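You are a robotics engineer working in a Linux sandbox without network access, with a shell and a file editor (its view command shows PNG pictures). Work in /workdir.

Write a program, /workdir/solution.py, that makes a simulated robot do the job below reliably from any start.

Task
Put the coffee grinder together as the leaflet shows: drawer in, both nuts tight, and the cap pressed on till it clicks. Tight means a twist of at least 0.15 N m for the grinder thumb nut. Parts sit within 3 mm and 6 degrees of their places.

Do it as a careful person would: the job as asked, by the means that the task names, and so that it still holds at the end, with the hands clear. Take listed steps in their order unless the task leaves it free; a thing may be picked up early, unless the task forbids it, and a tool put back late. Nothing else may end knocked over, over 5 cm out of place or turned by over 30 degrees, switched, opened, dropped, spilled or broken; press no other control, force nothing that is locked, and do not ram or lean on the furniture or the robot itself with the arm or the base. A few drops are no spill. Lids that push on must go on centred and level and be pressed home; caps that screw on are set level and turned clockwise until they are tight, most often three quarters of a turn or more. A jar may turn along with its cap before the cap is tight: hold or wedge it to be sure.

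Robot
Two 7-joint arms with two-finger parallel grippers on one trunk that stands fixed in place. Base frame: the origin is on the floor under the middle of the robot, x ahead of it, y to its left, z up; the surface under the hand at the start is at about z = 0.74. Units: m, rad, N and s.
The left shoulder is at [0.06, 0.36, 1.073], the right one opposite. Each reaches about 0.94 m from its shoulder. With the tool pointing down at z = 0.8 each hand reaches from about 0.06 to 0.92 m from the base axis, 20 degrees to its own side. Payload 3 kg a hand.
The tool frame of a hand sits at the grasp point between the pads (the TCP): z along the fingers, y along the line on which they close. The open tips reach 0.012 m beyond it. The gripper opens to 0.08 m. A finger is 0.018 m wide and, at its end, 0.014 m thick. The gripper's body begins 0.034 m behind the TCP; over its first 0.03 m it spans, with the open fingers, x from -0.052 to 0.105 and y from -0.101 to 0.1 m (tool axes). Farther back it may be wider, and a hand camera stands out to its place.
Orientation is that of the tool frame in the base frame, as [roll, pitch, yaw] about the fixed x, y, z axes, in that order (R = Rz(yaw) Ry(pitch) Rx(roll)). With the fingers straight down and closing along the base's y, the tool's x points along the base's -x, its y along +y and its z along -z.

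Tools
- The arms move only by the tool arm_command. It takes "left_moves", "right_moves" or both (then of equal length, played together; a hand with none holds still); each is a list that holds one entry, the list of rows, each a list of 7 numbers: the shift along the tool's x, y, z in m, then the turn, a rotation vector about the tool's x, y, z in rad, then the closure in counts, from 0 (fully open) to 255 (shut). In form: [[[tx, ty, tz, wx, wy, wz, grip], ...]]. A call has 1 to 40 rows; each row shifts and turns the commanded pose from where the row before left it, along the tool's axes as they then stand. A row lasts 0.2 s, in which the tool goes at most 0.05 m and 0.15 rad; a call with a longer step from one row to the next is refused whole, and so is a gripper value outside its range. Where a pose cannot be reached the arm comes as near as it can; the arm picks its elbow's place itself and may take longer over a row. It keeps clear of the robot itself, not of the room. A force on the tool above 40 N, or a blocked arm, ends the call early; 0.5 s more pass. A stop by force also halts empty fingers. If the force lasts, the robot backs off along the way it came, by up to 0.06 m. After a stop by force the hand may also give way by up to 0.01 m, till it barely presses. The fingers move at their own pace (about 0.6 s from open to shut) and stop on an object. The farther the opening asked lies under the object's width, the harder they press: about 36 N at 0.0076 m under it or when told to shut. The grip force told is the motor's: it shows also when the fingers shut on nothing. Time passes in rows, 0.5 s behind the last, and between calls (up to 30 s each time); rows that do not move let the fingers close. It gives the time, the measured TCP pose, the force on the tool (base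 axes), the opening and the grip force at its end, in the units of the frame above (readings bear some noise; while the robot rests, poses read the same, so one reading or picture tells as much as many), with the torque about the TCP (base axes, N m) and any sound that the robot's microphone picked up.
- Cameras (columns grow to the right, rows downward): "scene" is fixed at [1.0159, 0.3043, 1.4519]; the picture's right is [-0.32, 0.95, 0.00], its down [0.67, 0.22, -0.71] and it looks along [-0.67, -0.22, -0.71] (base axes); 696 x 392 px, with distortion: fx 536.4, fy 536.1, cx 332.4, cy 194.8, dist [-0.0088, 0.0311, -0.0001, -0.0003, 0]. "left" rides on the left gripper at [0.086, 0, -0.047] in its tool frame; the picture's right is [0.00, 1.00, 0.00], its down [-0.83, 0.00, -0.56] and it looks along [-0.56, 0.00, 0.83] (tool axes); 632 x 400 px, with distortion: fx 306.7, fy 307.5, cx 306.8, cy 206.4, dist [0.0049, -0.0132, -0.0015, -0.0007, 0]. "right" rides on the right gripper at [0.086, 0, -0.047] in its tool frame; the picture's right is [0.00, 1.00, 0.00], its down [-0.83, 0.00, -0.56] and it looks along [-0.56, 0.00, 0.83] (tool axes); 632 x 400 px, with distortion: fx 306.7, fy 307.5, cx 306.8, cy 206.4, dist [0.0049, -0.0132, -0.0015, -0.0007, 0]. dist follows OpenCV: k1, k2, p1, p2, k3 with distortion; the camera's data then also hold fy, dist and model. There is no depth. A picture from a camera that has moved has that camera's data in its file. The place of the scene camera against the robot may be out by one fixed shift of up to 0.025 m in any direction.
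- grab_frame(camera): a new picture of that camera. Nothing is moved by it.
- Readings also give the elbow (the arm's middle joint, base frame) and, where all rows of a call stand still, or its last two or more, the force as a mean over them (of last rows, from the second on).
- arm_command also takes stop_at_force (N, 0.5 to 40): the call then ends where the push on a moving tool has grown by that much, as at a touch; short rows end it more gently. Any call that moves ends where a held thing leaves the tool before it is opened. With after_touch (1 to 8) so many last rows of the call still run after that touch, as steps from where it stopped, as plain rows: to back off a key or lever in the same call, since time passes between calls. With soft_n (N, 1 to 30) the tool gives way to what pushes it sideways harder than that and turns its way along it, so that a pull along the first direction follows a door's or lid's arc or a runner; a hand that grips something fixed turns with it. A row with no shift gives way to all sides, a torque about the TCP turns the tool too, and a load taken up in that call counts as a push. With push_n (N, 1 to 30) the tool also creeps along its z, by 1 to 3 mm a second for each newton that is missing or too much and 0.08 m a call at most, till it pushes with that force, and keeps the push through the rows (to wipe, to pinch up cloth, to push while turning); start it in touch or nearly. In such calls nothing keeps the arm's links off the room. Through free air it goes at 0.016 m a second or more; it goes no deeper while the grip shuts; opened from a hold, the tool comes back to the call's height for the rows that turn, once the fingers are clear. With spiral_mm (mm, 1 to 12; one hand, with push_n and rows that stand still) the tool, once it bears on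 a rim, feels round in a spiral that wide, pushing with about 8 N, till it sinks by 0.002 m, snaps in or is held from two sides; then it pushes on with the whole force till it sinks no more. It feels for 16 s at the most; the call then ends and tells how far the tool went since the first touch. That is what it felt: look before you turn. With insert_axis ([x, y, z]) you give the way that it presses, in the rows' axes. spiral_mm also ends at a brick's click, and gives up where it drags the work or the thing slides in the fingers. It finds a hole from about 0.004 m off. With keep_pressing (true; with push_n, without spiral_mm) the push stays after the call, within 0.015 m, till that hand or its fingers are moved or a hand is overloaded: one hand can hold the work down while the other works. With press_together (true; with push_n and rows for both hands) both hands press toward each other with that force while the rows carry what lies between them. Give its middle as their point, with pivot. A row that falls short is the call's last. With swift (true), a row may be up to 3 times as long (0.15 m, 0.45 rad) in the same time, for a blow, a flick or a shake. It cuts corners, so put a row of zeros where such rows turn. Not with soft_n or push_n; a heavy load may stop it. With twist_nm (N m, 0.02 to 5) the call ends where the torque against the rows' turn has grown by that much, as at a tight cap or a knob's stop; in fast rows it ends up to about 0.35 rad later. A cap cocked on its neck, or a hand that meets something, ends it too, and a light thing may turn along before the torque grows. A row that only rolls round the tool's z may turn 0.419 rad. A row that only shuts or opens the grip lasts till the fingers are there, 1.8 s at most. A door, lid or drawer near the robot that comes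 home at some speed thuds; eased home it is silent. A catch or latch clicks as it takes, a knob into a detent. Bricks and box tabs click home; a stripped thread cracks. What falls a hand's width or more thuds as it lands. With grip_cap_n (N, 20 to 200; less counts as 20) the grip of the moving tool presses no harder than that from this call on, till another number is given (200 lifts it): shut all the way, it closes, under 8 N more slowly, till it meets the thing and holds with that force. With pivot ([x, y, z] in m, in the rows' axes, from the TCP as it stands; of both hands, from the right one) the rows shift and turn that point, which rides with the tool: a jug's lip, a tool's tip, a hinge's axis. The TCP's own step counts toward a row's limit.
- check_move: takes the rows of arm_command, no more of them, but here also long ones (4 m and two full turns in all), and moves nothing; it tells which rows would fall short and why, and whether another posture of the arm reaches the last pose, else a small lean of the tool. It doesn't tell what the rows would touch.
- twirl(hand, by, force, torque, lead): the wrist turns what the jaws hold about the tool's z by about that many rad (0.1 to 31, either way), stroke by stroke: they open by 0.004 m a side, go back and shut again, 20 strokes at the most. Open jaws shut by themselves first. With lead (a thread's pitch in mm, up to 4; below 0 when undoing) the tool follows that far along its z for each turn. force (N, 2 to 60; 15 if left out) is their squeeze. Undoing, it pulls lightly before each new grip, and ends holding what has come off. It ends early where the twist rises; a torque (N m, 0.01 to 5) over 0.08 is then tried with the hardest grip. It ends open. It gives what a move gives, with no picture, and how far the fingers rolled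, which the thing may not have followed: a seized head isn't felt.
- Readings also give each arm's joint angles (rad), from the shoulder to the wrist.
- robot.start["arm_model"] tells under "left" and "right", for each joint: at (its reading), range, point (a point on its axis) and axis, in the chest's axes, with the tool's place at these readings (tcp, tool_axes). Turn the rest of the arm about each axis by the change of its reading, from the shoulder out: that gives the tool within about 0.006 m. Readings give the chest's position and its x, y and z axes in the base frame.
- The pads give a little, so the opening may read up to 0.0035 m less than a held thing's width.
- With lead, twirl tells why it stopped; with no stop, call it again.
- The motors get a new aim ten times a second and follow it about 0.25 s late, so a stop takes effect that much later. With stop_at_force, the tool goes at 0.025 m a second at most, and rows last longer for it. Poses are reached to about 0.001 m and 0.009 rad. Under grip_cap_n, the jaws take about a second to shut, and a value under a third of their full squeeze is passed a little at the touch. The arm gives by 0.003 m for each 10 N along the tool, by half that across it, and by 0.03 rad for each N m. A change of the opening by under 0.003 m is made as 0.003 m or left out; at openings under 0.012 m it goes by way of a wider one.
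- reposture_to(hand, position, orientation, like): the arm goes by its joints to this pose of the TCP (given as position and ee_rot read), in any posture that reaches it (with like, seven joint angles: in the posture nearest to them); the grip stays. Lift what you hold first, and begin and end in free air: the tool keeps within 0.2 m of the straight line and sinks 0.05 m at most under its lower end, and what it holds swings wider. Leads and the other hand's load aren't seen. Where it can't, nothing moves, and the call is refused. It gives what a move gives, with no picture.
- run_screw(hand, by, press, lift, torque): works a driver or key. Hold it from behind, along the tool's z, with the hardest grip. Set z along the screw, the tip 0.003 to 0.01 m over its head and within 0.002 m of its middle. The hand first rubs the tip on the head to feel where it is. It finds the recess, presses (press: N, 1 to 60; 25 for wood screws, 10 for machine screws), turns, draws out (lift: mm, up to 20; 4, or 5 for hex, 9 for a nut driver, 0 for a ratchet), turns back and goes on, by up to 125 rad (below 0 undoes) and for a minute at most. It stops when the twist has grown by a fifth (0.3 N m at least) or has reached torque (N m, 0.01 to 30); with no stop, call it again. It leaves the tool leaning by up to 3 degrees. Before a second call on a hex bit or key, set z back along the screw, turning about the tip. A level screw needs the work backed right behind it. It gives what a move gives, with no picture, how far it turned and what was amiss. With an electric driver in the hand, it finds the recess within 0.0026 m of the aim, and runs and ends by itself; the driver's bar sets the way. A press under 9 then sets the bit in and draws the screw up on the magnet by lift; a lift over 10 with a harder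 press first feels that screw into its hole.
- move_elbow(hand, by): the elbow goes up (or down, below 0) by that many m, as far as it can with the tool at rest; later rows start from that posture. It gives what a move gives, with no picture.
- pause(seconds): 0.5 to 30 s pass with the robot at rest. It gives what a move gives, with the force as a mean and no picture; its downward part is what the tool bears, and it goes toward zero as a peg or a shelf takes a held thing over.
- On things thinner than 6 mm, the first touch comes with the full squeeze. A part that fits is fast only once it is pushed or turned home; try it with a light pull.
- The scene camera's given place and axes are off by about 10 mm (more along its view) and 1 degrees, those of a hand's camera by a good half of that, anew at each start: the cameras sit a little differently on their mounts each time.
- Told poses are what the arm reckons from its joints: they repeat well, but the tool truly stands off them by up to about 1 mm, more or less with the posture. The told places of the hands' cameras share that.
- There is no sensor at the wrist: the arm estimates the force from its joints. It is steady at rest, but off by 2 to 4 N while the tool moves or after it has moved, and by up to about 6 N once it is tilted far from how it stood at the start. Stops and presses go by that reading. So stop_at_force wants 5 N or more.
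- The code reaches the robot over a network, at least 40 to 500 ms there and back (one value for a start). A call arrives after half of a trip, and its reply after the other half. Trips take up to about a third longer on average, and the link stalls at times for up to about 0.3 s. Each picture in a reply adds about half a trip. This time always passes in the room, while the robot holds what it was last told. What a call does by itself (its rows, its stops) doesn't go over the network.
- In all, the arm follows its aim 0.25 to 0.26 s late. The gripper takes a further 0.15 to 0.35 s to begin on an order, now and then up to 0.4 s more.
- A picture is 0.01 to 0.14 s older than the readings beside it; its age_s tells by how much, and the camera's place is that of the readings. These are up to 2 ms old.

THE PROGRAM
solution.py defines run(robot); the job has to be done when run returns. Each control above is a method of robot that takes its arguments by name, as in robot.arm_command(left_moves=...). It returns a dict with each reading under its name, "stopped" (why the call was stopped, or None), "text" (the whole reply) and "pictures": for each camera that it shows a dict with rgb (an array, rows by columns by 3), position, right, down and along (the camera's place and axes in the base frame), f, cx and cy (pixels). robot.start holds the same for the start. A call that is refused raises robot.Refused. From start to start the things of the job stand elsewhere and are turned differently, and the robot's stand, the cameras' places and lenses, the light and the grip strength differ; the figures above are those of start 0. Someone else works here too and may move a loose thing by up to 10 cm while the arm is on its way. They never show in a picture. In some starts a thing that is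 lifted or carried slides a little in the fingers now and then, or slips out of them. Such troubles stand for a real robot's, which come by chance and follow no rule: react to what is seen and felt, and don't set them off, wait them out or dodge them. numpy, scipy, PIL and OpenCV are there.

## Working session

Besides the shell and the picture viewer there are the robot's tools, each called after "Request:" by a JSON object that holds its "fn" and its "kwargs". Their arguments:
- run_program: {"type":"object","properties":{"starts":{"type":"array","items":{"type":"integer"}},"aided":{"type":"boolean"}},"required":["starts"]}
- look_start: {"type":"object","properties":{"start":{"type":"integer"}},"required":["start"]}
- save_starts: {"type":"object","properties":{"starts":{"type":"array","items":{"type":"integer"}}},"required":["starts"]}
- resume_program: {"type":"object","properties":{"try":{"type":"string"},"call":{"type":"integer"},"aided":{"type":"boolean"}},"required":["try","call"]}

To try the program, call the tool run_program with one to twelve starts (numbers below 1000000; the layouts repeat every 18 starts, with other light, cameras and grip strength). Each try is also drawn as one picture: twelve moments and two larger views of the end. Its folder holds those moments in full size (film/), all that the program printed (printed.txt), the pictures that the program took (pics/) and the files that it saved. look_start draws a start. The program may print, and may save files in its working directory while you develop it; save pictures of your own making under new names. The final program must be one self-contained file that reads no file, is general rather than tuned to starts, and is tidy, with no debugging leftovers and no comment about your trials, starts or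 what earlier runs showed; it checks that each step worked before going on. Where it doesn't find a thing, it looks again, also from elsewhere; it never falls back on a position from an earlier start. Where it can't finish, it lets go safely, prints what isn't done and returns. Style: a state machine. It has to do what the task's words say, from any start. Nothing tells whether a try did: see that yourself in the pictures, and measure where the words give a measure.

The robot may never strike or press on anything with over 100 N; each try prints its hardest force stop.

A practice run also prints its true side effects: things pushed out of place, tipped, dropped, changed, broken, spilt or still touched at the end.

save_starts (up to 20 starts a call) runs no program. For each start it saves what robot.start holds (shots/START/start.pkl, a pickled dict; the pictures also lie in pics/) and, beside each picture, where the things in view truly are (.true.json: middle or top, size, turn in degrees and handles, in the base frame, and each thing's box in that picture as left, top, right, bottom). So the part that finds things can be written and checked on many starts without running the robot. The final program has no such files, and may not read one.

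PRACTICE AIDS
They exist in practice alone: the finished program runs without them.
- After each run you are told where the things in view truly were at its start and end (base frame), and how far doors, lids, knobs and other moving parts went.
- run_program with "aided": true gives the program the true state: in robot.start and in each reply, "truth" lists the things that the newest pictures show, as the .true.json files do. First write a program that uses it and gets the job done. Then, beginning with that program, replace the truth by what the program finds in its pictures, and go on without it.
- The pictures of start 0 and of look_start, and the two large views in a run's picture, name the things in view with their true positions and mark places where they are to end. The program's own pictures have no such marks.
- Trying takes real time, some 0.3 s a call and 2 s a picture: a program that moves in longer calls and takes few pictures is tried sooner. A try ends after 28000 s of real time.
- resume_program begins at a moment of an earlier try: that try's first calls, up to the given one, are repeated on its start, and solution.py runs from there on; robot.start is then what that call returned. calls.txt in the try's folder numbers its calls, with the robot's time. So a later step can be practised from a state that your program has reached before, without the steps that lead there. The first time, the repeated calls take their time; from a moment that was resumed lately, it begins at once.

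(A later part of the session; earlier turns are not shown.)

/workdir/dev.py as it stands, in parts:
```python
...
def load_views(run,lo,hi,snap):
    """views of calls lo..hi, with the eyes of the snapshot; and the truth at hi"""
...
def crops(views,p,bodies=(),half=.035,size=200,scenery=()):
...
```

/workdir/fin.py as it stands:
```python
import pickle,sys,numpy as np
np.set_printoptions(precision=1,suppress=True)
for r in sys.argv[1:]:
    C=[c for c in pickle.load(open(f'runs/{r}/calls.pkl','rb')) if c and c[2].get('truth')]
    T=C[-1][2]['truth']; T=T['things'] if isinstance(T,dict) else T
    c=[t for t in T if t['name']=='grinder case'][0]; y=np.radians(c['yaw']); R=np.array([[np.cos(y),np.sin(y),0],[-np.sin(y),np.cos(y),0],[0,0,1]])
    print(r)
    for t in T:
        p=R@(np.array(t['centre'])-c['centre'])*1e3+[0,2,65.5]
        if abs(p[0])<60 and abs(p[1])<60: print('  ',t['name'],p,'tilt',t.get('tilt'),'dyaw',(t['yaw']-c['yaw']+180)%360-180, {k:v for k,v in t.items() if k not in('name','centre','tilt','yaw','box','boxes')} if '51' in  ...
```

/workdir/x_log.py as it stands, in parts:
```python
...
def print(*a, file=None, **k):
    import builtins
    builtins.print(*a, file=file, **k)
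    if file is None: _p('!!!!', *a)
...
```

```bash
cd /workdir; for r in runs/031_*; do echo $r; grep -c . $r/log.txt; grep -E 'FAULT|leant' $r/log.txt | head -5; done; grep -n '!!!!' runs/031_start116/log.txt; python3 fin.py 031_start114 031_start117 031_start111 031_start109 031_start115
```

```text
runs/031_start109
570
runs/031_start111
712
runs/031_start114
521
runs/031_start115
579
runs/031_start116
667
runs/031_start117
567
102:46 !!!! drawer: the drawer is not where it was
386:244 !!!! nut 2: the move was stopped: stopped in row 3 (right hand): the held thing left the tool; the commanded pose is now the measured one
457:273 !!!! nut 2: the nut lies otherwise than it did
459:273 !!!! nut 2: the nut has to be set right on the table first
464:275 !!!! nut 2: the nut is not where it was
538:307 !!!! nut 2: the nut lies otherwise than it did
540:307 !!!! nut 2: the nut has to be set right on the table first
546:309 !!!! nut 2: the nut is not where it was
615:339 !!!! nut 2: the nut lies otherwise than it did
617:339 !!!! nut 2: the nut has to be set right on the table first
626:341 !!!! nut 2: the nut lies otherwise than it did
628:341 !!!! nut 2: the nut has to be set right on the table first
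659:344 !!!! nut 2: the nut lies otherwise than it did
661:344 !!!! nut 2: the nut has to be set right on the table first
663:344 !!!! Not done: nut 2, spacer, crank, cap
031_start114
   grinder case [ 0.   2.  65.5] tilt 0 dyaw 0.0 
   grounds drawer [ -0.8 -28.1  28.5] tilt 0 dyaw 0.0 
   grinding ring [-1.2 -0.8 72.5] tilt 0 dyaw 98.0 
   grinder spindle [ -0.3  -1.2 113.5] tilt 2 dyaw 178.0 
   brass hopper [-1.2 -0.8 90.5] tilt 0 dyaw 176.0 
   green bridge [ -1.2  -0.8 116.5] tilt 0 dyaw -180.0 
   black spacer [ -0.6  -2.1 130.5] tilt 2 dyaw -132.0 
   grinder crank [ 37.8  -1.  156.5] tilt 5 dyaw 0.0 
   grinder thumb nut [-50.9  -0.3 127.5] tilt 0 dyaw -174.0 
   grinder thumb nut [ 49.   -0.3 127.5] tilt 0 dyaw 148.0 
   red dome cap [  0.7  -1.5 165.5] tilt 2 dyaw -138.0 
031_start117
   grinder case [ 0.   2.  65.5] tilt 0 dyaw 0.0 
   grounds drawer [ -0.9 -27.3  28.5] tilt 0 dyaw 0.0 
   grinding ring [-0.8 -0.1 72.5] tilt 0 dyaw 90.0 
   grinder spindle [  0.2   0.  113.5] tilt 2 dyaw -65.0 
   brass hopper [-0.7 -1.1 90.5] tilt 0 dyaw -85.0 
   green bridge [  0.2   0.  116.5] tilt 0 dyaw -180.0 
   black spacer [  1.2   0.1 130.5] tilt 2 dyaw 93.0 
   grinder crank [ 39.4   0.1 157.5] tilt 5 dyaw -1.0 
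   grinder thumb nut [-50.1   0.8 127.5] tilt 0 dyaw 54.0 
   grinder thumb nut [ 49.5   0.2 127.5] tilt 0 dyaw 30.0 
   red dome cap [  2.1   1.2 165.5] tilt 2 dyaw -118.0 
031_start111
   grinder case [ 0.   2.  65.5] tilt 0 dyaw 0.0 
   grounds drawer [  0.7 -28.1  28.5] tilt 0 dyaw 0.0 
   grinding ring [-0.7 -0.1 72.5] tilt 0 dyaw -157.0 
   grinder spindle [  0.2   0.  113.5] tilt 2 dyaw 121.0 
   brass hopper [ 0.4 -1.  90.5] tilt 0 dyaw -32.0 
   green bridge [ -0.9   0.9 116.5] tilt 0 dyaw 0.0 
   black spacer [  0.2   0.  130.5] tilt 1 dyaw 104.0 
   grinder crank [ 38.3   1.7 157.5] tilt 4 dyaw 2.0 
   grinder thumb nut [-50.1  -0.1 127.5] tilt 0 dyaw 55.0 
   grinder thumb nut [ 49.6   0.  127.5] tilt 0 dyaw 129.0 
   red dome cap [  1.2   0.1 165.5] tilt 2 dyaw -146.0 
031_start109
   grinder case [ 0.   2.  65.5] tilt 0 dyaw 0.0 
   grounds drawer [  1.6 -29.   28.5] tilt 0 dyaw 0.0 
   grinding ring [-0.8 -1.  72.5] tilt 0 dyaw 111.0 
   grinder spindle [  0.1   1.  113.5] tilt 3 dyaw -77.0 
   brass hopper [-0.8 -1.  90.5] tilt 0 dyaw 52.0 
   green bridge [  0.1   0.  116.5] tilt 0 dyaw -180.0 
   black spacer [  1.1   1.1 130.5] tilt 1 dyaw 6.0 
   grinder crank [ 40.1   1.1 156.5] tilt 5 dyaw -1.0 
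   grinder thumb nut [ 50.2  -0.4 127.5] tilt 0 dyaw -50.0 
   grinder thumb nut [-49.9  -0.6 127.5] tilt 0 dyaw 98.0 
   red dome cap [  2.    2.1 165.5] tilt 3 dyaw 132.0 
031_start115
   grinder case [ 0.   2.  65.5] tilt 0 dyaw 0.0 
   grounds drawer [ -0.2 -28.3  28.5] tilt 0 dyaw 0.0 
   grinding ring [-1.1  1.1 72.5] tilt 0 dyaw 10.0 
   grinder spindle [ -0.3   0.  112.5] tilt 1 dyaw 4.0 
   brass hopper [-0.1  1.  90.5] tilt 0 dyaw -15.0 
   green bridge [ -0.1   1.  116.5] tilt 0 dyaw -1.0 
   black spacer [ -1.3   0.2 130.5] tilt 1 dyaw -139.0 
   grinder crank [ 38.2   0.7 157.5] tilt 3 dyaw 1.0 
   grinder thumb nut [-49.6   0.9 127.5] tilt 0 dyaw -103.0 
   grinder thumb nut [ 50.2  -0.  127.5] tilt 0 dyaw 116.0 
   red dome cap [  0.7  -0.1 165.5] tilt 1 dyaw 65.0 
```

View /workdir/runs/031_start116/film.png

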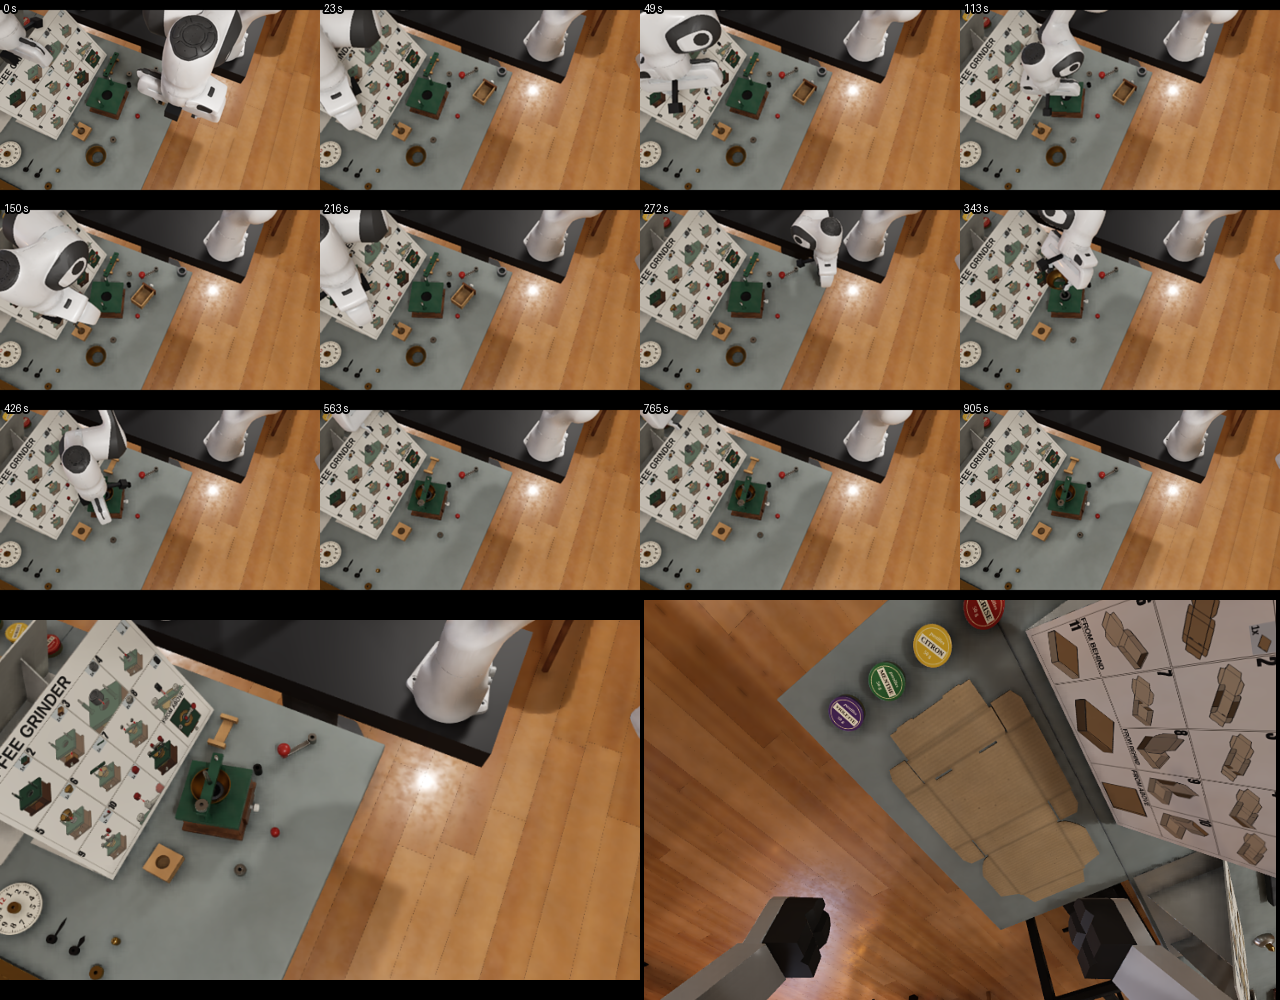

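```bash
cd /workdir; ./lg 031_start116 236 347 | cut -c1-170 | head -150
```

```text
236 fit nut 2 0.87 [636.9 108.1 740 0 0 2.4] | [-0.9 -0.1 -0.] tilt 0
236 shift [1.2 0.1 0.]
238 feel short -0.8 [-0.2 -1.3 0.7] gap 36.7 z 16.2
239 fit nut 2 0.61 [636. 107.9 740.2 0 0 -8.9] | [0 0.1 -0.2] tilt 0
239 miss [-1.1 0.7 0.5]
242 == insert nut 2 t 518.4 real 1643
243 elbow -0.035 [0.7 1. 0 1.3 0 0.8 -2.3] [-1.1 0.1 -0.1] 519.8
244 text: stopped in row 3 (right hand): the held thing left the tool; the commanded pose is now the measured one
244 !!!! nut 2: the move was stopped: stopped in row 3 (right hand): the held thing left the tool; the commanded pose is now the measured one
244 == recover nut 2 t 521.1 real 1649
246 feel short 0.7 [-0.4 -0.5 -0.6] gap 37.0 z 203.2
246 == survey nut 2 t 525.4 real 1655
249 elbow -0.035 [0.6 -0.5 -0.2 2.6 0 1.4 0.4] [-0.6 -0.3 0.1] 533.6
257 elbow 0.133 [-0.4 -0.6 -0.3 2.3 -0.2 1.4 0.] [0.2 0 -0.4] 554.6
271 == choose nut 2 t 584.2 real 1876
271 == pick nut 2 t 584.2 real 1876
271 plan left tilt -0 tip 0 drop 0 cost 0.4 
273 fit nut 2 0.50 [607.6 122.4 740 0 0 -2.4] | [28.4 -14.4 20.] tilt 0
273 shift [0.4 -0.5 -0.]
273 !!!! nut 2: the nut lies otherwise than it did
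273 == choose nut 2 t 620.0 real 1954
273 !!!! nut 2: the nut has to be set right on the table first
273 == pick nut 2 t 620.0 real 1959
273 plan left tilt 44 tip 72 drop 0 cost 3.6 [674. 92. 740 0 0 0.]
275 fit nut 2~5 0.29 [607.4 122.4 740 0 0 -6.] | [28.6 -14.4 20.] tilt 0
275 !!!! nut 2: the nut is not where it was
275 == recover nut 2 t 631.5 real 1986
276 feel short -0.3 [1. 0.6 -6.7] gap 36.7 z 118.5
276 == survey nut 2 t 636.4 real 1997
292 elbow -0.062 [-0.4 -0.6 -0.3 2.3 -0.1 1.4 0.] [-0.8 0.7 -1.3] 672.3
295 elbow 0.038 [0.1 -0.5 0.2 2.6 0.2 1.4 0.2] [-0.3 -0.1 0.] 678.0
300 elbow -0.04 [0.2 0.3 0.6 1.7 -0.4 1.4 -0.6] [-0.4 0 -0.1] 688.3
302 == choose nut 2 t 691.7 real 2206
302 == pick nut 2 t 691.7 real 2206
302 plan left tilt -0 tip 0 drop 0 cost 2.3 
303 elbow -0.055 [0.1 0.4 0.4 1.7 -0.4 1. -2.] [-0.3 0.2 0.2] 723.4
305 elbow 0.156 [-0.3 -0.6 -0.4 2.3 -0.2 1.4 0.1] [2.7 -0.8 1.5] 731.5
307 fit nut 2 0.51 [607.3 122.1 740 0 0 -17.2] | [28.7 -14.1 20.] tilt 0
307 shift [0.3 -0.6 -0.]
307 !!!! nut 2: the nut lies otherwise than it did
307 == choose nut 2 t 737.6 real 2257
307 !!!! nut 2: the nut has to be set right on the table first
307 == pick nut 2 t 737.6 real 2262
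307 plan left tilt 44 tip 72 drop 0 cost 4.6 [446. 200 740 0 0 0.]
309 fit nut 2~5 0.22 [606.9 122.8 740 0 0 10.5] | [29.1 -14.8 20.] tilt 0
309 !!!! nut 2: the nut is not where it was
309 == recover nut 2 t 750.6 real 2279
310 feel short -0.4 [2. 0.4 -5.4] gap 36.7 z 118.5
310 == survey nut 2 t 755.6 real 2285
328 elbow 0.08 [0 -0.5 0.3 2.6 0.2 1.4 0.1] [-0.4 0.2 0.1] 796.9
333 elbow -0.048 [0.4 0.3 0.4 1.7 -0.3 1.3 -0.7] [-0.7 0.1 0.] 807.7
335 == choose nut 2 t 811.0 real 2438
335 == pick nut 2 t 811.0 real 2438
335 plan left tilt -0 tip 0 drop 0 cost 3.2 
337 elbow 0.178 [-0.3 -0.6 -0.3 2.3 -0.2 1.4 0.] [1.1 -0.2 -1.6] 849.6
339 fit nut 2 0.50 [607.4 122.3 740 0 0 -10.2] | [28.6 -14.3 20.] tilt 0
339 shift [0 -0.2 -0.]
339 !!!! nut 2: the nut lies otherwise than it did
339 == choose nut 2 t 855.6 real 2491
339 !!!! nut 2: the nut has to be set right on the table first
339 == pick nut 2 t 855.6 real 2497
339 plan left tilt 50 tip 78 drop 0 cost 5.6 [446. 200 740 0 0 0.]
341 fit nut 2~5 0.27 [605.7 122.4 740 0 0 3.9] | [30.3 -14.4 20.] tilt 0
341 shift [14.2 -12.2 -0.]
341 !!!! nut 2: the nut lies otherwise than it did
341 == choose nut 2 t 871.2 real 2518
341 !!!! nut 2: the nut has to be set right on the table first
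341 == pick nut 2 t 871.2 real 2523
341 plan left tilt -26 tip 78 drop 0 cost 6.6 [350 188. 740 0 0 0.]
344 fit nut 2~4 0.36 [620.1 110.3 740 0 0 25.5] | [15.9 -2.3 15.8] tilt 0 dyaw -138.5
344 shift [-14.5 11.8 -0.]
344 !!!! nut 2: the nut lies otherwise than it did
344 == choose nut 2 t 888.2 real 2547
344 !!!! nut 2: the nut has to be set right on the table first
344 == give_up nut 2 t 888.2 real 2551
344 !!!! Not done: nut 2, spacer, crank, cap
345 feel short 0.1 [0.2 0.4 -3.4] gap 36.7 z 118.4
345 == finish nut 2 t 896.5 real 2562
346 elbow 0.044 [0.3 0.7 0.1 1.5 0.2 1.3 -2.7] [1.1 1. 0.4] 897.8
347 END real 2574
```

```bash
cd /workdir; cat src/e_scene.py
```

```text
# ---------------------------------------------------------------------------------------------
# What is known of the table
# ---------------------------------------------------------------------------------------------

# The things in the order in which they are searched for, the most striking first.
THINGS = ('case', 'hopper', 'drawer', 'bridge', 'block', 'spindle', 'crank', 'ring', 'cap',
          'spacer', 'nut 1', 'nut 2')
REST_HEIGHT, REST_FLOOR, BLOCK_FLOOR = 12 * MM, 4 * MM, 6 * MM
STANDING = leeway((30, 30, 0.15), (0.05, 0.05, 30))
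ON_TABLE = leeway((30, 30, 0.05), (0.02, 0.02, 30))
LEANING = leeway((30, 30, 10), (15, 15, 30))
CONVINCING = 0.36       # the least merit at which a thing counts as seen
SURE = 0.62             # from this merit on, no better match is looked for


def merit(body, views, scenery):
    """How sure it is that the body is where its pose says (0 to 1)."""
    edges, paint, count = agreement(body, views, scenery)
    return edges * paint * min(1.0, count / 20)


def best_of(fits):
    return max(fits, key=lambda fit: fit[0])


def poses_beside(pose, distance):
    return [pose @ pose_of(side * distance * axis) for axis in np.eye(3)[:2] for side in (-1, 1)]


def area_round(body, reach):
    span = reach + body.shape.radius
    return [(centre - span, centre + span) for centre in body.middle[:2]]


class Relief:
    """The height of whatever stands on the table, on a grid."""

    CELL, CORNER, SIZE = 1.5 * MM, (0.05, -0.64), (680, 760)

    def __init__(self, heights):
        self.heights = heights
        self.widened = {}

    @classmethod
    def points(cls):
        axes = [corner + cls.CELL * np.arange(size) for corner, size in zip(cls.CORNER, cls.SIZE)]
        return grid(*axes, [TABLE])[:, :, 0]

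    @classmethod
    def cells(cls, points):
        return tuple(((points[..., i] - corner) / cls.CELL + 0.5).astype(np.int32).clip(0, size - 1)
                     for i, (corner, size) in enumerate(zip(cls.CORNER, cls.SIZE)))

    def plus(self, bodies):
        heights = self.heights.copy()
        for body in bodies:
            cloud = body.cloud
            np.maximum.at(heights, self.cells(cloud), cloud[:, 2].astype(np.float32))
        return Relief(heights)

    def under(self, points, margin):
        """The greatest height within the margin of each point."""
        if margin not in self.widened:
            self.widened[margin] = cv2.dilate(self.heights, disc(margin))
        rows, columns = self.cells(points)
        return self.widened[margin].take(rows * self.SIZE[1] + columns)


def disc(radius):
    return cv2.getStructuringElement(cv2.MORPH_ELLIPSE, (2 * round(radius / Relief.CELL) + 1,) * 2)


class Scene:
    """The things found so far, the parts already fitted, and the bare table between them."""

    def __init__(self, views):
        self.leaflet = find_leaflet(calibrate(views), views)
        self.things = {}
        self.fitted = []
        self.strays = set()     # things that were dropped or missed, and may lie anyhow
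        self.ground = None      # relief of the leaflet and of things that are no part of the job
        self.table = None       # where on the relief's grid the table top is
        balance_white(views, [self.leaflet])
        for _ in range(2):      # the things found serve to calibrate the cameras further
            self.take_stock(views)
            found = self.bodies('rest')
            refine(found, views, self.bodies(), ON_TABLE, (3, 2.5, 1.5, 1), mounts=True)

    @property
    def case(self):
        return self.things['case']

    @property
    def fallen(self):
        return [name for name, body in self.things.items() if isinstance(body.shape, Fallen)]

    def bodies(self, *left_out):
        return [body for name, body in self.things.items() if name not in left_out]

    def relief(self, *left_out):
        return self.ground.plus(self.bodies(*left_out))

    def behind_leaflet(self, points):
        """Points in a level frame at the leaflet's foot, with y counted backward."""
        foot = level(self.leaflet.position, yaw_of(self.leaflet.pose))
        return place(inverse(foot), points) * [1, -1, 1]

    def riders(self, name):
        """The fitted parts that go wherever this thing goes."""
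        return self.fitted if name == 'case' else []

    def take_stock(self, views):
        """Finds anew everything that is not fitted to the case."""
        sweep = Sweep(views, WORK_AREA, [self.leaflet])
        before = self.things
        self.things = {name: body for name, body in before.items() if name == 'rest'}
        for name in sorted(THINGS, key=lambda name: name in self.strays and name != 'case'):
            if name in self.fitted:
                continue
            heights = (REST_HEIGHT, 0) if name == 'bridge' else (0,)
            if name in self.strays and name == 'bridge':
                heights += (REST_FLOOR,)
            if name in self.strays and 'case' in self.things:
                heights += (PLATE_TOP * MM,)
            last, score, body = before.get(name), 0, None
            if last is not None and name in self.strays:
                near = Sweep(views, area_round(last, 0.17), [self.leaflet])
                score, body = self.search(name, near, 4, heights, last)
            if score < 0.5:
                _, body = best_of([(score + 0.1 * bool(body), body),
                                   self.search(name, sweep, 6, heights, last)])
            if body is not None:
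                self.things[name] = body
                for step in STEPS[:len(self.riders(name))]:
                    shape = SHAPES[kind_of(step.name)]
                    self.things[step.name] = Body(shape, body.pose @ step.resting)
        bridge = self.things.get('bridge')
        on_rest = bridge is not None and abs(bridge.position[2] - TABLE - REST_HEIGHT) < 4 * MM
        if on_rest and not ('bridge' in self.strays and 'rest' in before):
            self.things['rest'] = Body(SHAPES['rest'], raised(bridge.pose, -REST_HEIGHT))
        self.map_table(views)

    def search(self, name, sweep, count, heights, last=None):
        """The merit and the body of the best match of a loose thing in the sweep, or 0 and None.
        last is the body as it was last known."""
        kind, fits = kind_of(name), [(0, None)]
        shapes = [SHAPES[kind], *[s for s in FALLEN if s.kind == kind and name in self.strays]]
        for shape in shapes:
            seen = assembly(len(self.fitted)) if name == 'case' else shape
            sectors = 1 + int(shape.period / 0.55) if isinstance(shape, Fallen) else 1
            poses = [pose for height in heights for pose in sweep.best_poses(
                Body(seen, level((TABLE + height) * UP)), self.vacant(name, sweep, height),
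                1 if height > 0.05 else count, sectors)]
            if shape is SHAPES['spindle'] and 'block' in self.things:
                poses.insert(0, raised(self.things['block'].pose, BLOCK_FLOOR))
            if name == 'case':      # its front and back look much alike
                poses = [pose @ level((0, 0, 0), turn) for pose in poses[:2] for turn in (0, np.pi)]
            if last is not None and last.shape is shape and last.position[2] < TABLE + 0.013:
                poses.insert(0, level(last.position, yaw_of(last.pose)))
            score, pose = self.weigh(name, seen, poses, sweep.views)
            if 0.25 < score < SURE:     # it may have settled on the wrong one of two parallel edges
                poses = poses_beside(pose, 4 * MM)
                score, pose = best_of([(score, pose), self.weigh(name, seen, poses, sweep.views)])
            fits.append((score, Body(shape, pose)))
            if score > 0.78:
                break
        if name in self.strays and best_of(fits)[0] < SURE:
            fits += [self.prop_up(name, body, sweep.views) for score, body in fits if score > 0.1]
        score, body = best_of(fits)
        return (score, body) if score > CONVINCING else (0, None)

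    def prop_up(self, name, flat, views):
        """The merit and the body of a thing if it leans on something, near a poor flat match."""
        others = self.bodies(name, *self.riders(name))
        props = cKDTree(np.vstack([body.cloud for body in (self.leaflet, *others)]))
        fits = [(0, None)]
        if name != 'case' and props.query(flat.cloud)[0].min() > 0.01:
            return fits[0]
        tilt = min(0.35, 0.016 / flat.shape.radius)
        for bearing in np.radians(np.arange(0, 360, 60)):
            turn = tilt * np.array([np.cos(bearing), np.sin(bearing), 0])
            body = Body(flat.shape, pose_of(flat.middle, turn) @ pose_of(-flat.middle) @ flat.pose)
            body.pose = raised(body.pose, TABLE - body.cloud[:, 2].min())
            refine([body], views, others, LEANING, (8, 6, 4, 2.5, 1.5, 1))
            score = merit(body, views, others)
            note('search', name, body, views, score)
            propped = name == 'case' or props.query(body.cloud)[0].min() < 3 * MM
            if propped and body.cloud[:, 2].min() > TABLE - 2 * MM:
                fits.append((score - 0.08, body))
        return best_of(fits)

    def vacant(self, name, sweep, height):
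        """Where in the sweep the thing could be, at this height above the table."""
        if height > 0.05 and 'case' in self.things:
            off = abs(place(inverse(self.case.pose), sweep.points)[..., :2])
            return (off.max(-1) < 0.062) & (norm(off) > 0.025)
        others = self.bodies(name, 'rest', *self.riders(name))
        taken = cKDTree(np.vstack([self.leaflet.position, *[b.cloud[::3] for b in others]])[:, :2])
        free = np.isinf(taken.query(sweep.points[..., :2], distance_upper_bound=5 * MM)[0])
        behind = self.behind_leaflet(sweep.points)
        return free & ((abs(behind[..., 0]) > 0.21) | (behind[..., 1] < 0))

    def weigh(self, name, shape, poses, views):
        """Fits the shape from each of these poses in turn; returns the best merit and its pose."""
        scenery, fits = [self.leaflet, *self.bodies(name, *self.riders(name))], [(0, None)]
        for pose in poses:
            body = Body(shape, pose)
            refine([body], views, scenery)
            taken = any(norm(other.middle - body.middle) < 7 * MM
                        for other in scenery if other.shape is not SHAPES['rest'])
            score = 0 if taken else merit(body, views, scenery)
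            note('search', name, body, views, score)
            to_ground = min((other[2, 3] - body.position[2] for other in poses), key=abs)
            fits.append((score, raised(body.pose, to_ground)))
            if score > SURE and name != 'case':
                break
        return best_of(fits)

    def map_table(self, views):
        """Notes where the table top is, and what stands on it besides the job's things."""
        points = Relief.points()
        coarse = points[::3, ::3].reshape(-1, 3)
        scenery = [self.leaflet, *self.bodies()]
        bare, seen = np.zeros(len(coarse)), np.zeros(len(coarse))
        for view in views:
            sees = view.sees(coarse, scenery)
            if sees.any():
                colours = np.vstack([view.colours(p) for p in np.array_split(coarse[sees], 4)])
                greyish = colours.max(1) < 1.3 * colours.min(1)
                bare[sees] += greyish & (abs(colours.mean(1) - 0.85) < 0.55)
                seen += sees
        masks = np.uint8([bare > 0.5 * seen, (bare < 0.25 * seen) & (seen > 1)])
        bare, other = (cv2.resize(mask.reshape(len(points[::3]), -1), points.shape[1::-1])
                       for mask in masks)
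        bare = cv2.morphologyEx(bare, cv2.MORPH_OPEN, disc(6 * MM))
        count, patches = cv2.connectedComponents(bare)
        largest = patches == 1 + np.bincount(patches.ravel(), minlength=2)[1:].argmax()
        self.table = np.zeros(bare.shape, np.uint8)
        if count > 1:
            cv2.fillConvexPoly(self.table, cv2.convexHull(cv2.findNonZero(np.uint8(largest))), 1)
        flat = Relief(np.full(bare.shape, TABLE, np.float32))
        known = flat.plus(self.bodies()).under(points, 12 * MM) > TABLE + MM
        clutter = other & cv2.erode(self.table, disc(9 * MM)) & ~known
        clutter = cv2.morphologyEx(clutter, cv2.MORPH_OPEN, disc(3 * MM))
        behind = self.behind_leaflet(points)
        top = self.leaflet.cloud[:, 2].max() - TABLE
        slope = np.clip(behind[..., 1] * self.leaflet.pose[2, 2] / self.leaflet.pose[2, 1], 0, top)
        slope *= abs(behind[..., 0]) < np.where(behind[..., 1] < 0.16, 0.213, 0.35)
        self.ground = Relief((TABLE + np.maximum(slope, 0.025 * clutter)).astype(np.float32))

    def fit(self, name, views, pose, doubt, reaches):
        """Fits a thing to the views, beginning at this pose; returns its merit and its pose."""
        body, scenery = Body(self.things[name].shape, pose), self.bodies(name)
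        refine([body], views, scenery, doubt, reaches)
        score = merit(body, views, scenery)
        note('fit', name, body, views, score)
        return score, body.pose

    def find_near(self, name, views, reach):
        """Looks for a loose thing within reach of where it was; False if it isn't there."""
        known = self.things[name]
        score, pose = self.fit(name, views, known.settled, FLAT, (4, 2.5, 1.5, 1))
        if name in self.strays or score < 0.55 and name != 'spindle':
            sweep = Sweep(views, area_round(known, reach))
            other, body = self.search(name, sweep, 3, [known.cloud[:, 2].min() - TABLE])
            if other > score + 0.03:
                score, pose, known.shape = other, body.pose, body.shape
        if score > CONVINCING:
            self.move(name, pose)
        return score > CONVINCING

    def track(self, name, views):
        """Fits a standing thing to close views; False if they don't bear it out."""
        start, reaches = self.things[name].settled, (2.5, 1.5, 0.8)
        fits = [self.fit(name, views, start, STANDING, reaches)]
        for pose in poses_beside(start, 2.5 * MM) if fits[0][0] < 0.55 else ():
            score, pose = self.fit(name, views, pose, STANDING, reaches)
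            fits.append((score - 0.05, pose))
        score, pose = best_of(fits)
        if score > CONVINCING:
            self.move(name, pose)
        return score > CONVINCING

    def move(self, name, pose):
        change = pose @ inverse(self.things[name].pose)
        for part in [name, *self.riders(name)]:
            self.things[part].pose = change @ self.things[part].pose
```

```bash
cd /workdir; ls runs/031_start116 runs/031_start116/snaps | head -70; python3 - <<'P'
import pickle
C=pickle.load(open('runs/031_start116/calls.pkl','rb'))
for i in list(range(238,252))+[272,273,274,275,343,344]:
    n,k,r=C[i]
    T=r.get('truth')
    T=T['things'] if isinstance(T,dict) else T
    print(i+1,n, None if T is None else [(t['name'][:14],[round(x,3) for x in t['centre']],t.get('tilt')) for t in T if 'nut' in t['name']], None if T is None else len(T))
P
cat dev.py
```

```text
runs/031_start116:
calls.pkl
calls.txt
film
film.png
fits0.png
fits1.png
fits2.png
log.txt
notes.pkl
pics
printed.txt
snaps
solution.py

runs/031_start116/snaps:
029_choose.pkl
029_pick.pkl
037_set_down.pkl
044_choose.pkl
044_pick.pkl
046_recover.pkl
075_choose.pkl
075_pick.pkl
085_slide_in.pkl
095_push_drawer.pkl
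101_check.pkl
102_choose.pkl
102_pick.pkl
111_insert.pkl
121_check.pkl
122_choose.pkl
122_pick.pkl
130_insert.pkl
139_check.pkl
140_choose.pkl
140_pick.pkl
148_insert.pkl
157_check.pkl
158_choose.pkl
158_pick.pkl
166_insert.pkl
180_check.pkl
181_choose.pkl
181_pick.pkl
189_insert.pkl
196_run_down.pkl
220_tighten.pkl
232_check.pkl
233_choose.pkl
233_pick.pkl
242_insert.pkl
244_recover.pkl
271_choose.pkl
271_pick.pkl
273_choose.pkl
273_pick.pkl
275_recover.pkl
302_choose.pkl
302_pick.pkl
307_choose.pkl
307_pick.pkl
309_recover.pkl
335_choose.pkl
335_pick.pkl
339_choose.pkl
339_pick.pkl
341_choose.pkl
341_pick.pkl
344_choose.pkl
239 grab_frame [('grinder thumb ', [0.554, 0.036, 0.867], 0), ('grinder thumb ', [0.636, 0.108, 0.747], 0), ('clock thumb nu', [0.88, -0.025, 0.747], 0)] 16
240 arm_command [('grinder thumb ', [0.554, 0.036, 0.867], 0), ('grinder thumb ', [0.637, 0.108, 0.747], 0), ('clock thumb nu', [0.88, -0.025, 0.747], 0)] 16
241 grab_frame [('grinder thumb ', [0.554, 0.036, 0.867], 0), ('grinder thumb ', [0.637, 0.108, 0.747], 0), ('clock thumb nu', [0.88, -0.025, 0.747], 0)] 16
242 arm_command [('grinder thumb ', [0.554, 0.036, 0.867], 0), ('grinder thumb ', [0.636, 0.108, 0.767], 0), ('clock thumb nu', [0.88, -0.025, 0.747], 0)] 16
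243 move_elbow [('grinder thumb ', [0.554, 0.036, 0.867], 0), ('grinder thumb ', [0.636, 0.108, 0.767], 0), ('clock thumb nu', [0.88, -0.025, 0.747], 0)] 16
244 arm_command [] 0
245 arm_command [] 0
246 arm_command [] 0
247 arm_command [] 0
248 grab_frame [] 0
249 move_elbow [] 0
250 arm_command [] 0
251 grab_frame [] 0
252 arm_command [] 0
273 grab_frame [] 0
274 arm_command [] 0
275 grab_frame [] 0
276 arm_command [] 0
344 grab_frame [] 0
345 arm_command [] 0
import glob,pickle,time,json,sys
SRC=''.join(open(f).read() for f in sorted(glob.glob('/workdir/src/[a-z]_*.py')))
exec(compile(SRC,'SRC','exec'))
np.set_printoptions(precision=2,suppress=True,linewidth=170)
from lay import truth
from dv import hcat,vcat
def tool_of(r,h): return pose_of(r[h+'_position'],Rotation.from_euler('xyz',r[h+'_ee_rot']).as_rotvec())
def load_survey(path):
    eyes={'left':Eye(),'right':Eye()}
    return eyes,[View(eyes[l['hand']],l['pic'],tool_of(l['r'],l['hand']),l['r'][l['hand']+'_finger_gap']) for l in pickle.load(open(path,'rb'))]
NAMES={'grinder case':('case',[0,-.002]),'grounds drawer':('drawer',[0,-.027]),'grinding ring':('ring',[0,0]),'grinder spindle':('spindle',[0,0]),'brass hopper':('hopper',[0,0]),'green bridge':('bridge',[0,0]),'black spacer':('spacer',[0,0]),'grinder crank':('crank',[-.0375,0]),'grinder thumb nut':('nut',[0,0]),'red dome cap':('cap',[0,0]),'spindle block':('block',[0,0]),'bridge rest':('rest',[0,0])}
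def true_bodies(s):
    o=[]
    for t in truth(s):
        if t['name'] in NAMES:
            k,off=NAMES[t['name']]; o.append((k,Body(SHAPES[k],level([*t['centre'][:2],t['foot_top_z'][0]],np.radians(t['yaw']))@pose_of([*off,0]))))
    return o
def overlay(v,bodies,scenery=(),sc=3,pad=12,maxs=400):
    uv=[]
    for b in bodies:
        P,T=b.shape.edges(place(inverse(b.pose),v.pose[:3,3])); P=place(b.pose,P); uv.append(v.project(P[v.sees(P,list({*bodies,*scenery}))]))
    uv=np.vstack(uv)
    if not len(uv): return np.zeros((10,10,3),np.uint8)
    lo=np.clip(uv.min(0)-pad,0,None).astype(int); hi=np.minimum(uv.max(0)+pad,v.size).astype(int); sc=min(sc,maxs/max(hi-lo))
    im=cv2.resize(v.rgb[lo[1]:hi[1],lo[0]:hi[0],::-1],None,fx=sc,fy=sc,interpolation=cv2.INTER_CUBIC); im=(255*(im/255.)**0.7).astype(np.uint8)
    for u in (uv-lo+.5)*sc-.5: cv2.circle(im,tuple(np.round(u*16).astype(int)),12,(255,0,255),-1,cv2.LINE_AA,4)
    return im
NOTES=[]
def note(*a): NOTES.append(a)
class FakeRobot:
    def __init__(s,n): s.start=pickle.load(open(f'/workdir/shots/{n}/start.pkl','rb'))
def pstr(p): return f"{p.name:8s} {p.arm.name[0]} tilt {np.degrees(np.arccos(-p.grasp[2,2])):.0f} drop {p.drop*1e3:.0f} cost {p.cost:.1f}" if p else 'None'
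def show_scene(sc,poses=()):
    h=sc.relief().heights; h=cv2.dilate(h,disc(.0015)); im=np.dstack([np.clip((h-TABLE)*1500,0,195)+60*(h>TABLE+.001)]*3).astype(np.uint8); im[...,0]|=(sc.table*90).astype(np.uint8)
    for p,col in poses:
        for pts in ([[-.064,-.06,0],[.064,-.06,0],[.064,.064,0],[-.064,.064,0]],[[-.033,-.06,0],[.033,-.06,0],[.033,-.175,0],[-.033,-.175,0]]):
            i,j=Relief.cells(place(p,np.array(pts))); cv2.polylines(im,[np.c_[j,i].astype(np.int32)],True,col,2)
    return cv2.resize(im[::-1,::-1][:620,80:660],None,fx=.65,fy=.65,interpolation=cv2.INTER_AREA)

def unpack(d):
    v=View.__new__(View); vars(v).update({k:x for k,x in d.items() if k not in('png','correction','white','gap')}); v.eye=Eye(d['correction'],d['white']); v.rgb=cv2.imdecode(d['png'],-1)
    v.image=cv2.GaussianBlur(v.rgb.astype(np.float32),(0,0),0.6); v.features=None; v.foreground=[Body(Shape(finger_boxes(d['gap'],1.5),0),v.tool)]; return v
def load_notes(run):
    N=pickle.load(open(f'/workdir/runs/{run}/notes.pkl','rb')); cache={}
    for n in N:
        n['views']=[cache.get(id(d)) or cache.setdefault(id(d),unpack(d)) for d in n['views']]; n['body']=Body(SHAPES[kind_of(n['name'])] if n.get('lie') is None else FALLEN[n['lie']],n['pose']); n['others']=[Body(SHAPES[kind_of(k)],p) for k,p in n['things'].items() if k!=n['name']]
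    return N

def load_snap(path):
    d=pickle.load(open(path,'rb')); sc=Scene.__new__(Scene); sc.things={n:Body(SHAPES[kind_of(n)],p) for n,p in d['things'].items()}; sc.fitted=d['fitted']; sc.strays=d.get('strays',set())
    for n,i in d.get('lies',{}).items(): sc.things[n].shape=FALLEN[i]
    sc.leaflet=Body(Shape([Box(None,both(210),(-1,0),(0,306))],2*np.pi),d['leaflet']); sc.table=cv2.imdecode(d['table'],-1); sc.ground=Relief((TABLE+cv2.imdecode(d['ground'],-1)/1e4).astype(np.float32))
    R=FakeRobot(0); R.start['arm_model']=d['model']; return sc,[Arm(R,'left'),Arm(R,'right')],d

def load_views(run,lo,hi,snap):
    """views of calls lo..hi, with the eyes of the snapshot; and the truth at hi"""
    import os
    C=pickle.load(open(f'/workdir/runs/{run}/calls.pkl','rb')); sc,arms,d=load_snap(f'/workdir/runs/{run}/snaps/{snap}.pkl'); eyes={h:Eye(**x['eye']) for h,x in zip(('left','right'),d['arms'])}
    files=sorted(f for f in glob.glob(f'/workdir/runs/{run}/pics/*.png') if not os.path.basename(f).startswith('000')); views=[]; k=0; r=None; T={}
    for i,c in enumerate(C):
        if c is None: continue
        if c[0]=='grab_frame':
            h=c[1]['camera']
            if lo<=i+1<=hi:
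                assert h in files[k]; pic=json.load(open(files[k][:-3]+'json')); pic['rgb']=cv2.imread(files[k])[...,::-1]; views.append(View(eyes[h],pic,tool_of(r,h),r[h+'_finger_gap']))
                t=c[2].get('truth') or []
                for x in (t['things'] if isinstance(t,dict) else t): T[x['name'],round(x['centre'][0],2),round(x['centre'][1],2)]=x
            k+=1
        elif 'left_position' in c[2]: r=c[2]
    return sc,arms,views,list(T.values())
def crop(v,p,half=.035,size=200):
    c=v.project(p[None])[0]; h=half/v.pixel_size(p); s=size/(2*h); M=np.array([[s,0,size/2-s*c[0]],[0,s,size/2-s*c[1]]])
    return (255*(cv2.warpAffine(v.rgb[...,::-1],M,(size,size),flags=cv2.INTER_CUBIC)/255.)**.7).astype(np.uint8),M
def crops(views,p,bodies=(),half=.035,size=200,scenery=()):
    o=[]
    for v in views:
        if not v.sees(p[None],scenery)[0]: continue
        im,M=crop(v,p,half,size)
        for b in bodies:
            P,_=b.shape.edges(place(inverse(b.pose),v.pose[:3,3])); P=place(b.pose,P)
            for u in v.project(P[v.sees(P,[b])])@M[:,:2].T+M[:,2]: cv2.circle(im,tuple(np.round(u*16).astype(int)),10,(255,0,255),-1,cv2.LINE_AA,4)
        o.append((v.pixel_size(p),im))
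    return [im for _,im in sorted(o,key=lambda x:x[0])]
```

```bash
cd /workdir; cat > t_116.py <<'P'
from dev import *
sc,arms,views,T=load_views('031_start116',247,275,'271_choose')
p=np.array([.6075,.1225,.747])
I=crops(views,p,half=.025,size=240)
print(len(I))
I=I[:10]; I+=[I[0]*0]*(-len(I)%5)
cv2.imwrite('v/a.png',np.vstack([np.hstack(I[i:i+5]) for i in range(0,len(I),5)]))
P
OMP_NUM_THREADS=1 python3 - < t_116.py; grep -n "nut" src/a_shapes.py; grep -n "Fallen" -A45 src/a_shapes.py | sed -n 1,120p
```

```text
10
267:    'nut': Shape([Lathe('grey', [(4.2, 0), (7.8, 0), (7.8, 3.8), (11.2, 3.8), (11.2, 14),
293:    Fallen('nut', (0, 90), 2 * np.pi, 90, 23, (-2, 0, 15)),
294:    Fallen('nut', (0, 180), 0, 90, 23, (-2, 0, 0)),
329:    Step('nut 1', (-STUD_X, 0, 120), ((STUD_TOP, 'case'),)),
330:    Step('nut 2', (STUD_X, 0, 120), ((STUD_TOP, 'case'),)),
278:class Fallen(Shape):
279-    """A part that has fallen over. The fingers can take it across y, where it has this width, at
280-    these spots of the upright part, and tip it back by so much to its next rest (mm, degrees)."""
281-
282-    def __init__(self, kind, turns, period, tip, width, *spots):
283-        super().__init__(SHAPES[kind].solids, period, SHAPES[kind].turned(*turns))
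284-        self.kind, self.width, self.tip = kind, width, tip
285-        self.spots = tuple(map(tuple, place(self.lie, np.array(spots) * MM) / MM))
286-
287-
288-FALLEN = (
289:    Fallen('ring', (0, 90), np.pi, 90, 39.6, (-1.5, 0, 18)),
290:    Fallen('spindle', (0, 95.3), 2 * np.pi, 95.3, 7.8, (-2, 0, 48), (-2, 0, 68), (-2, 0, 88)),
291:    Fallen('hopper', (0, 69.6), 2 * np.pi, 69.6, 74, (0, 0, 35.5)),
292:    Fallen('hopper', (0, 180), 0, 110.4, 47.2, (0, 0, 1)),
293:    Fallen('nut', (0, 90), 2 * np.pi, 90, 23, (-2, 0, 15)),
294:    Fallen('nut', (0, 180), 0, 90, 23, (-2, 0, 0)),
295:    Fallen('spacer', (0, 90), np.pi, 90, 18, (-2.5, 0, 18)),
296:    Fallen('crank', (90, 73, -2.4), 2 * np.pi, 73, 18.6, (0, 0, 16)),
297:    Fallen('crank', (-90, 73, 2.4), 2 * np.pi, 73, 18.6, (0, 0, 16)),
298:    Fallen('cap', (0, 90), 2 * np.pi, 90, 18, (-2.5, 0, 13)),
299-)
300-
301-
302-def kind_of(name):
303-    return name.split()[0]
304-
305-
306-@dataclass(frozen=True)
307-class Step:
308-    """One step of the leaflet, in the case's frame (mm, degrees)."""
309-    name: str
310-    seat: tuple
311-    mouths: tuple = ()      # heights at which the part meets a guide, and the guides
312-    slump: tuple = (0, 0)   # how far its own weight shifts and tips the part toward +x
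313-
314-    @property
315-    def pose(self):
316-        return pose_of(np.array(self.seat) * MM)
317-
318-    @property
319-    def resting(self):
320-        return self.pose @ pose_of((self.slump[0] * MM, 0, 0), (0, np.radians(self.slump[1]), 0))
321-
322-
323-STEPS = (
324-    Step('drawer', (0, -56, 10)),
325-    Step('ring', (0, 0, 60), ((PLATE_TOP, 'case'),)),
326-    Step('spindle', (0, 0, 60), ((84, 'ring'),)),
327-    Step('hopper', (0, 0, PLATE_TOP), ((84, 'ring'),)),
328-    Step('bridge', (0, 0, 112), ((SPINDLE_TOP, 'spindle'), (STUD_TOP, 'case'))),
329-    Step('nut 1', (-STUD_X, 0, 120), ((STUD_TOP, 'case'),)),
330-    Step('nut 2', (STUD_X, 0, 120), ((STUD_TOP, 'case'),)),
331-    Step('spacer', (0, 0, 120), ((SPINDLE_TOP, 'spindle'),)),
332-    Step('crank', (0, 0, 140), ((SPINDLE_TOP, 'spindle'),), (1.2, 4)),
333-    Step('cap', (0, 0, 157), ((SPINDLE_TOP + 1.2, 'crank'),), (1.8, 0)),
334-)
335-CRANK = next(step for step in STEPS if step.name == 'crank')
336-
337-
338-@functools.cache
339-def assembly(count):
340-    """The case as one shape with the parts of the first so many steps."""
341-    solids = [solid.moved(step.pose[:3, 3])
342-              for step in STEPS[:count] for solid in SHAPES[kind_of(step.name)].solids]
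343-    return Shape(SHAPES['case'].solids + solids, 2 * np.pi)
```

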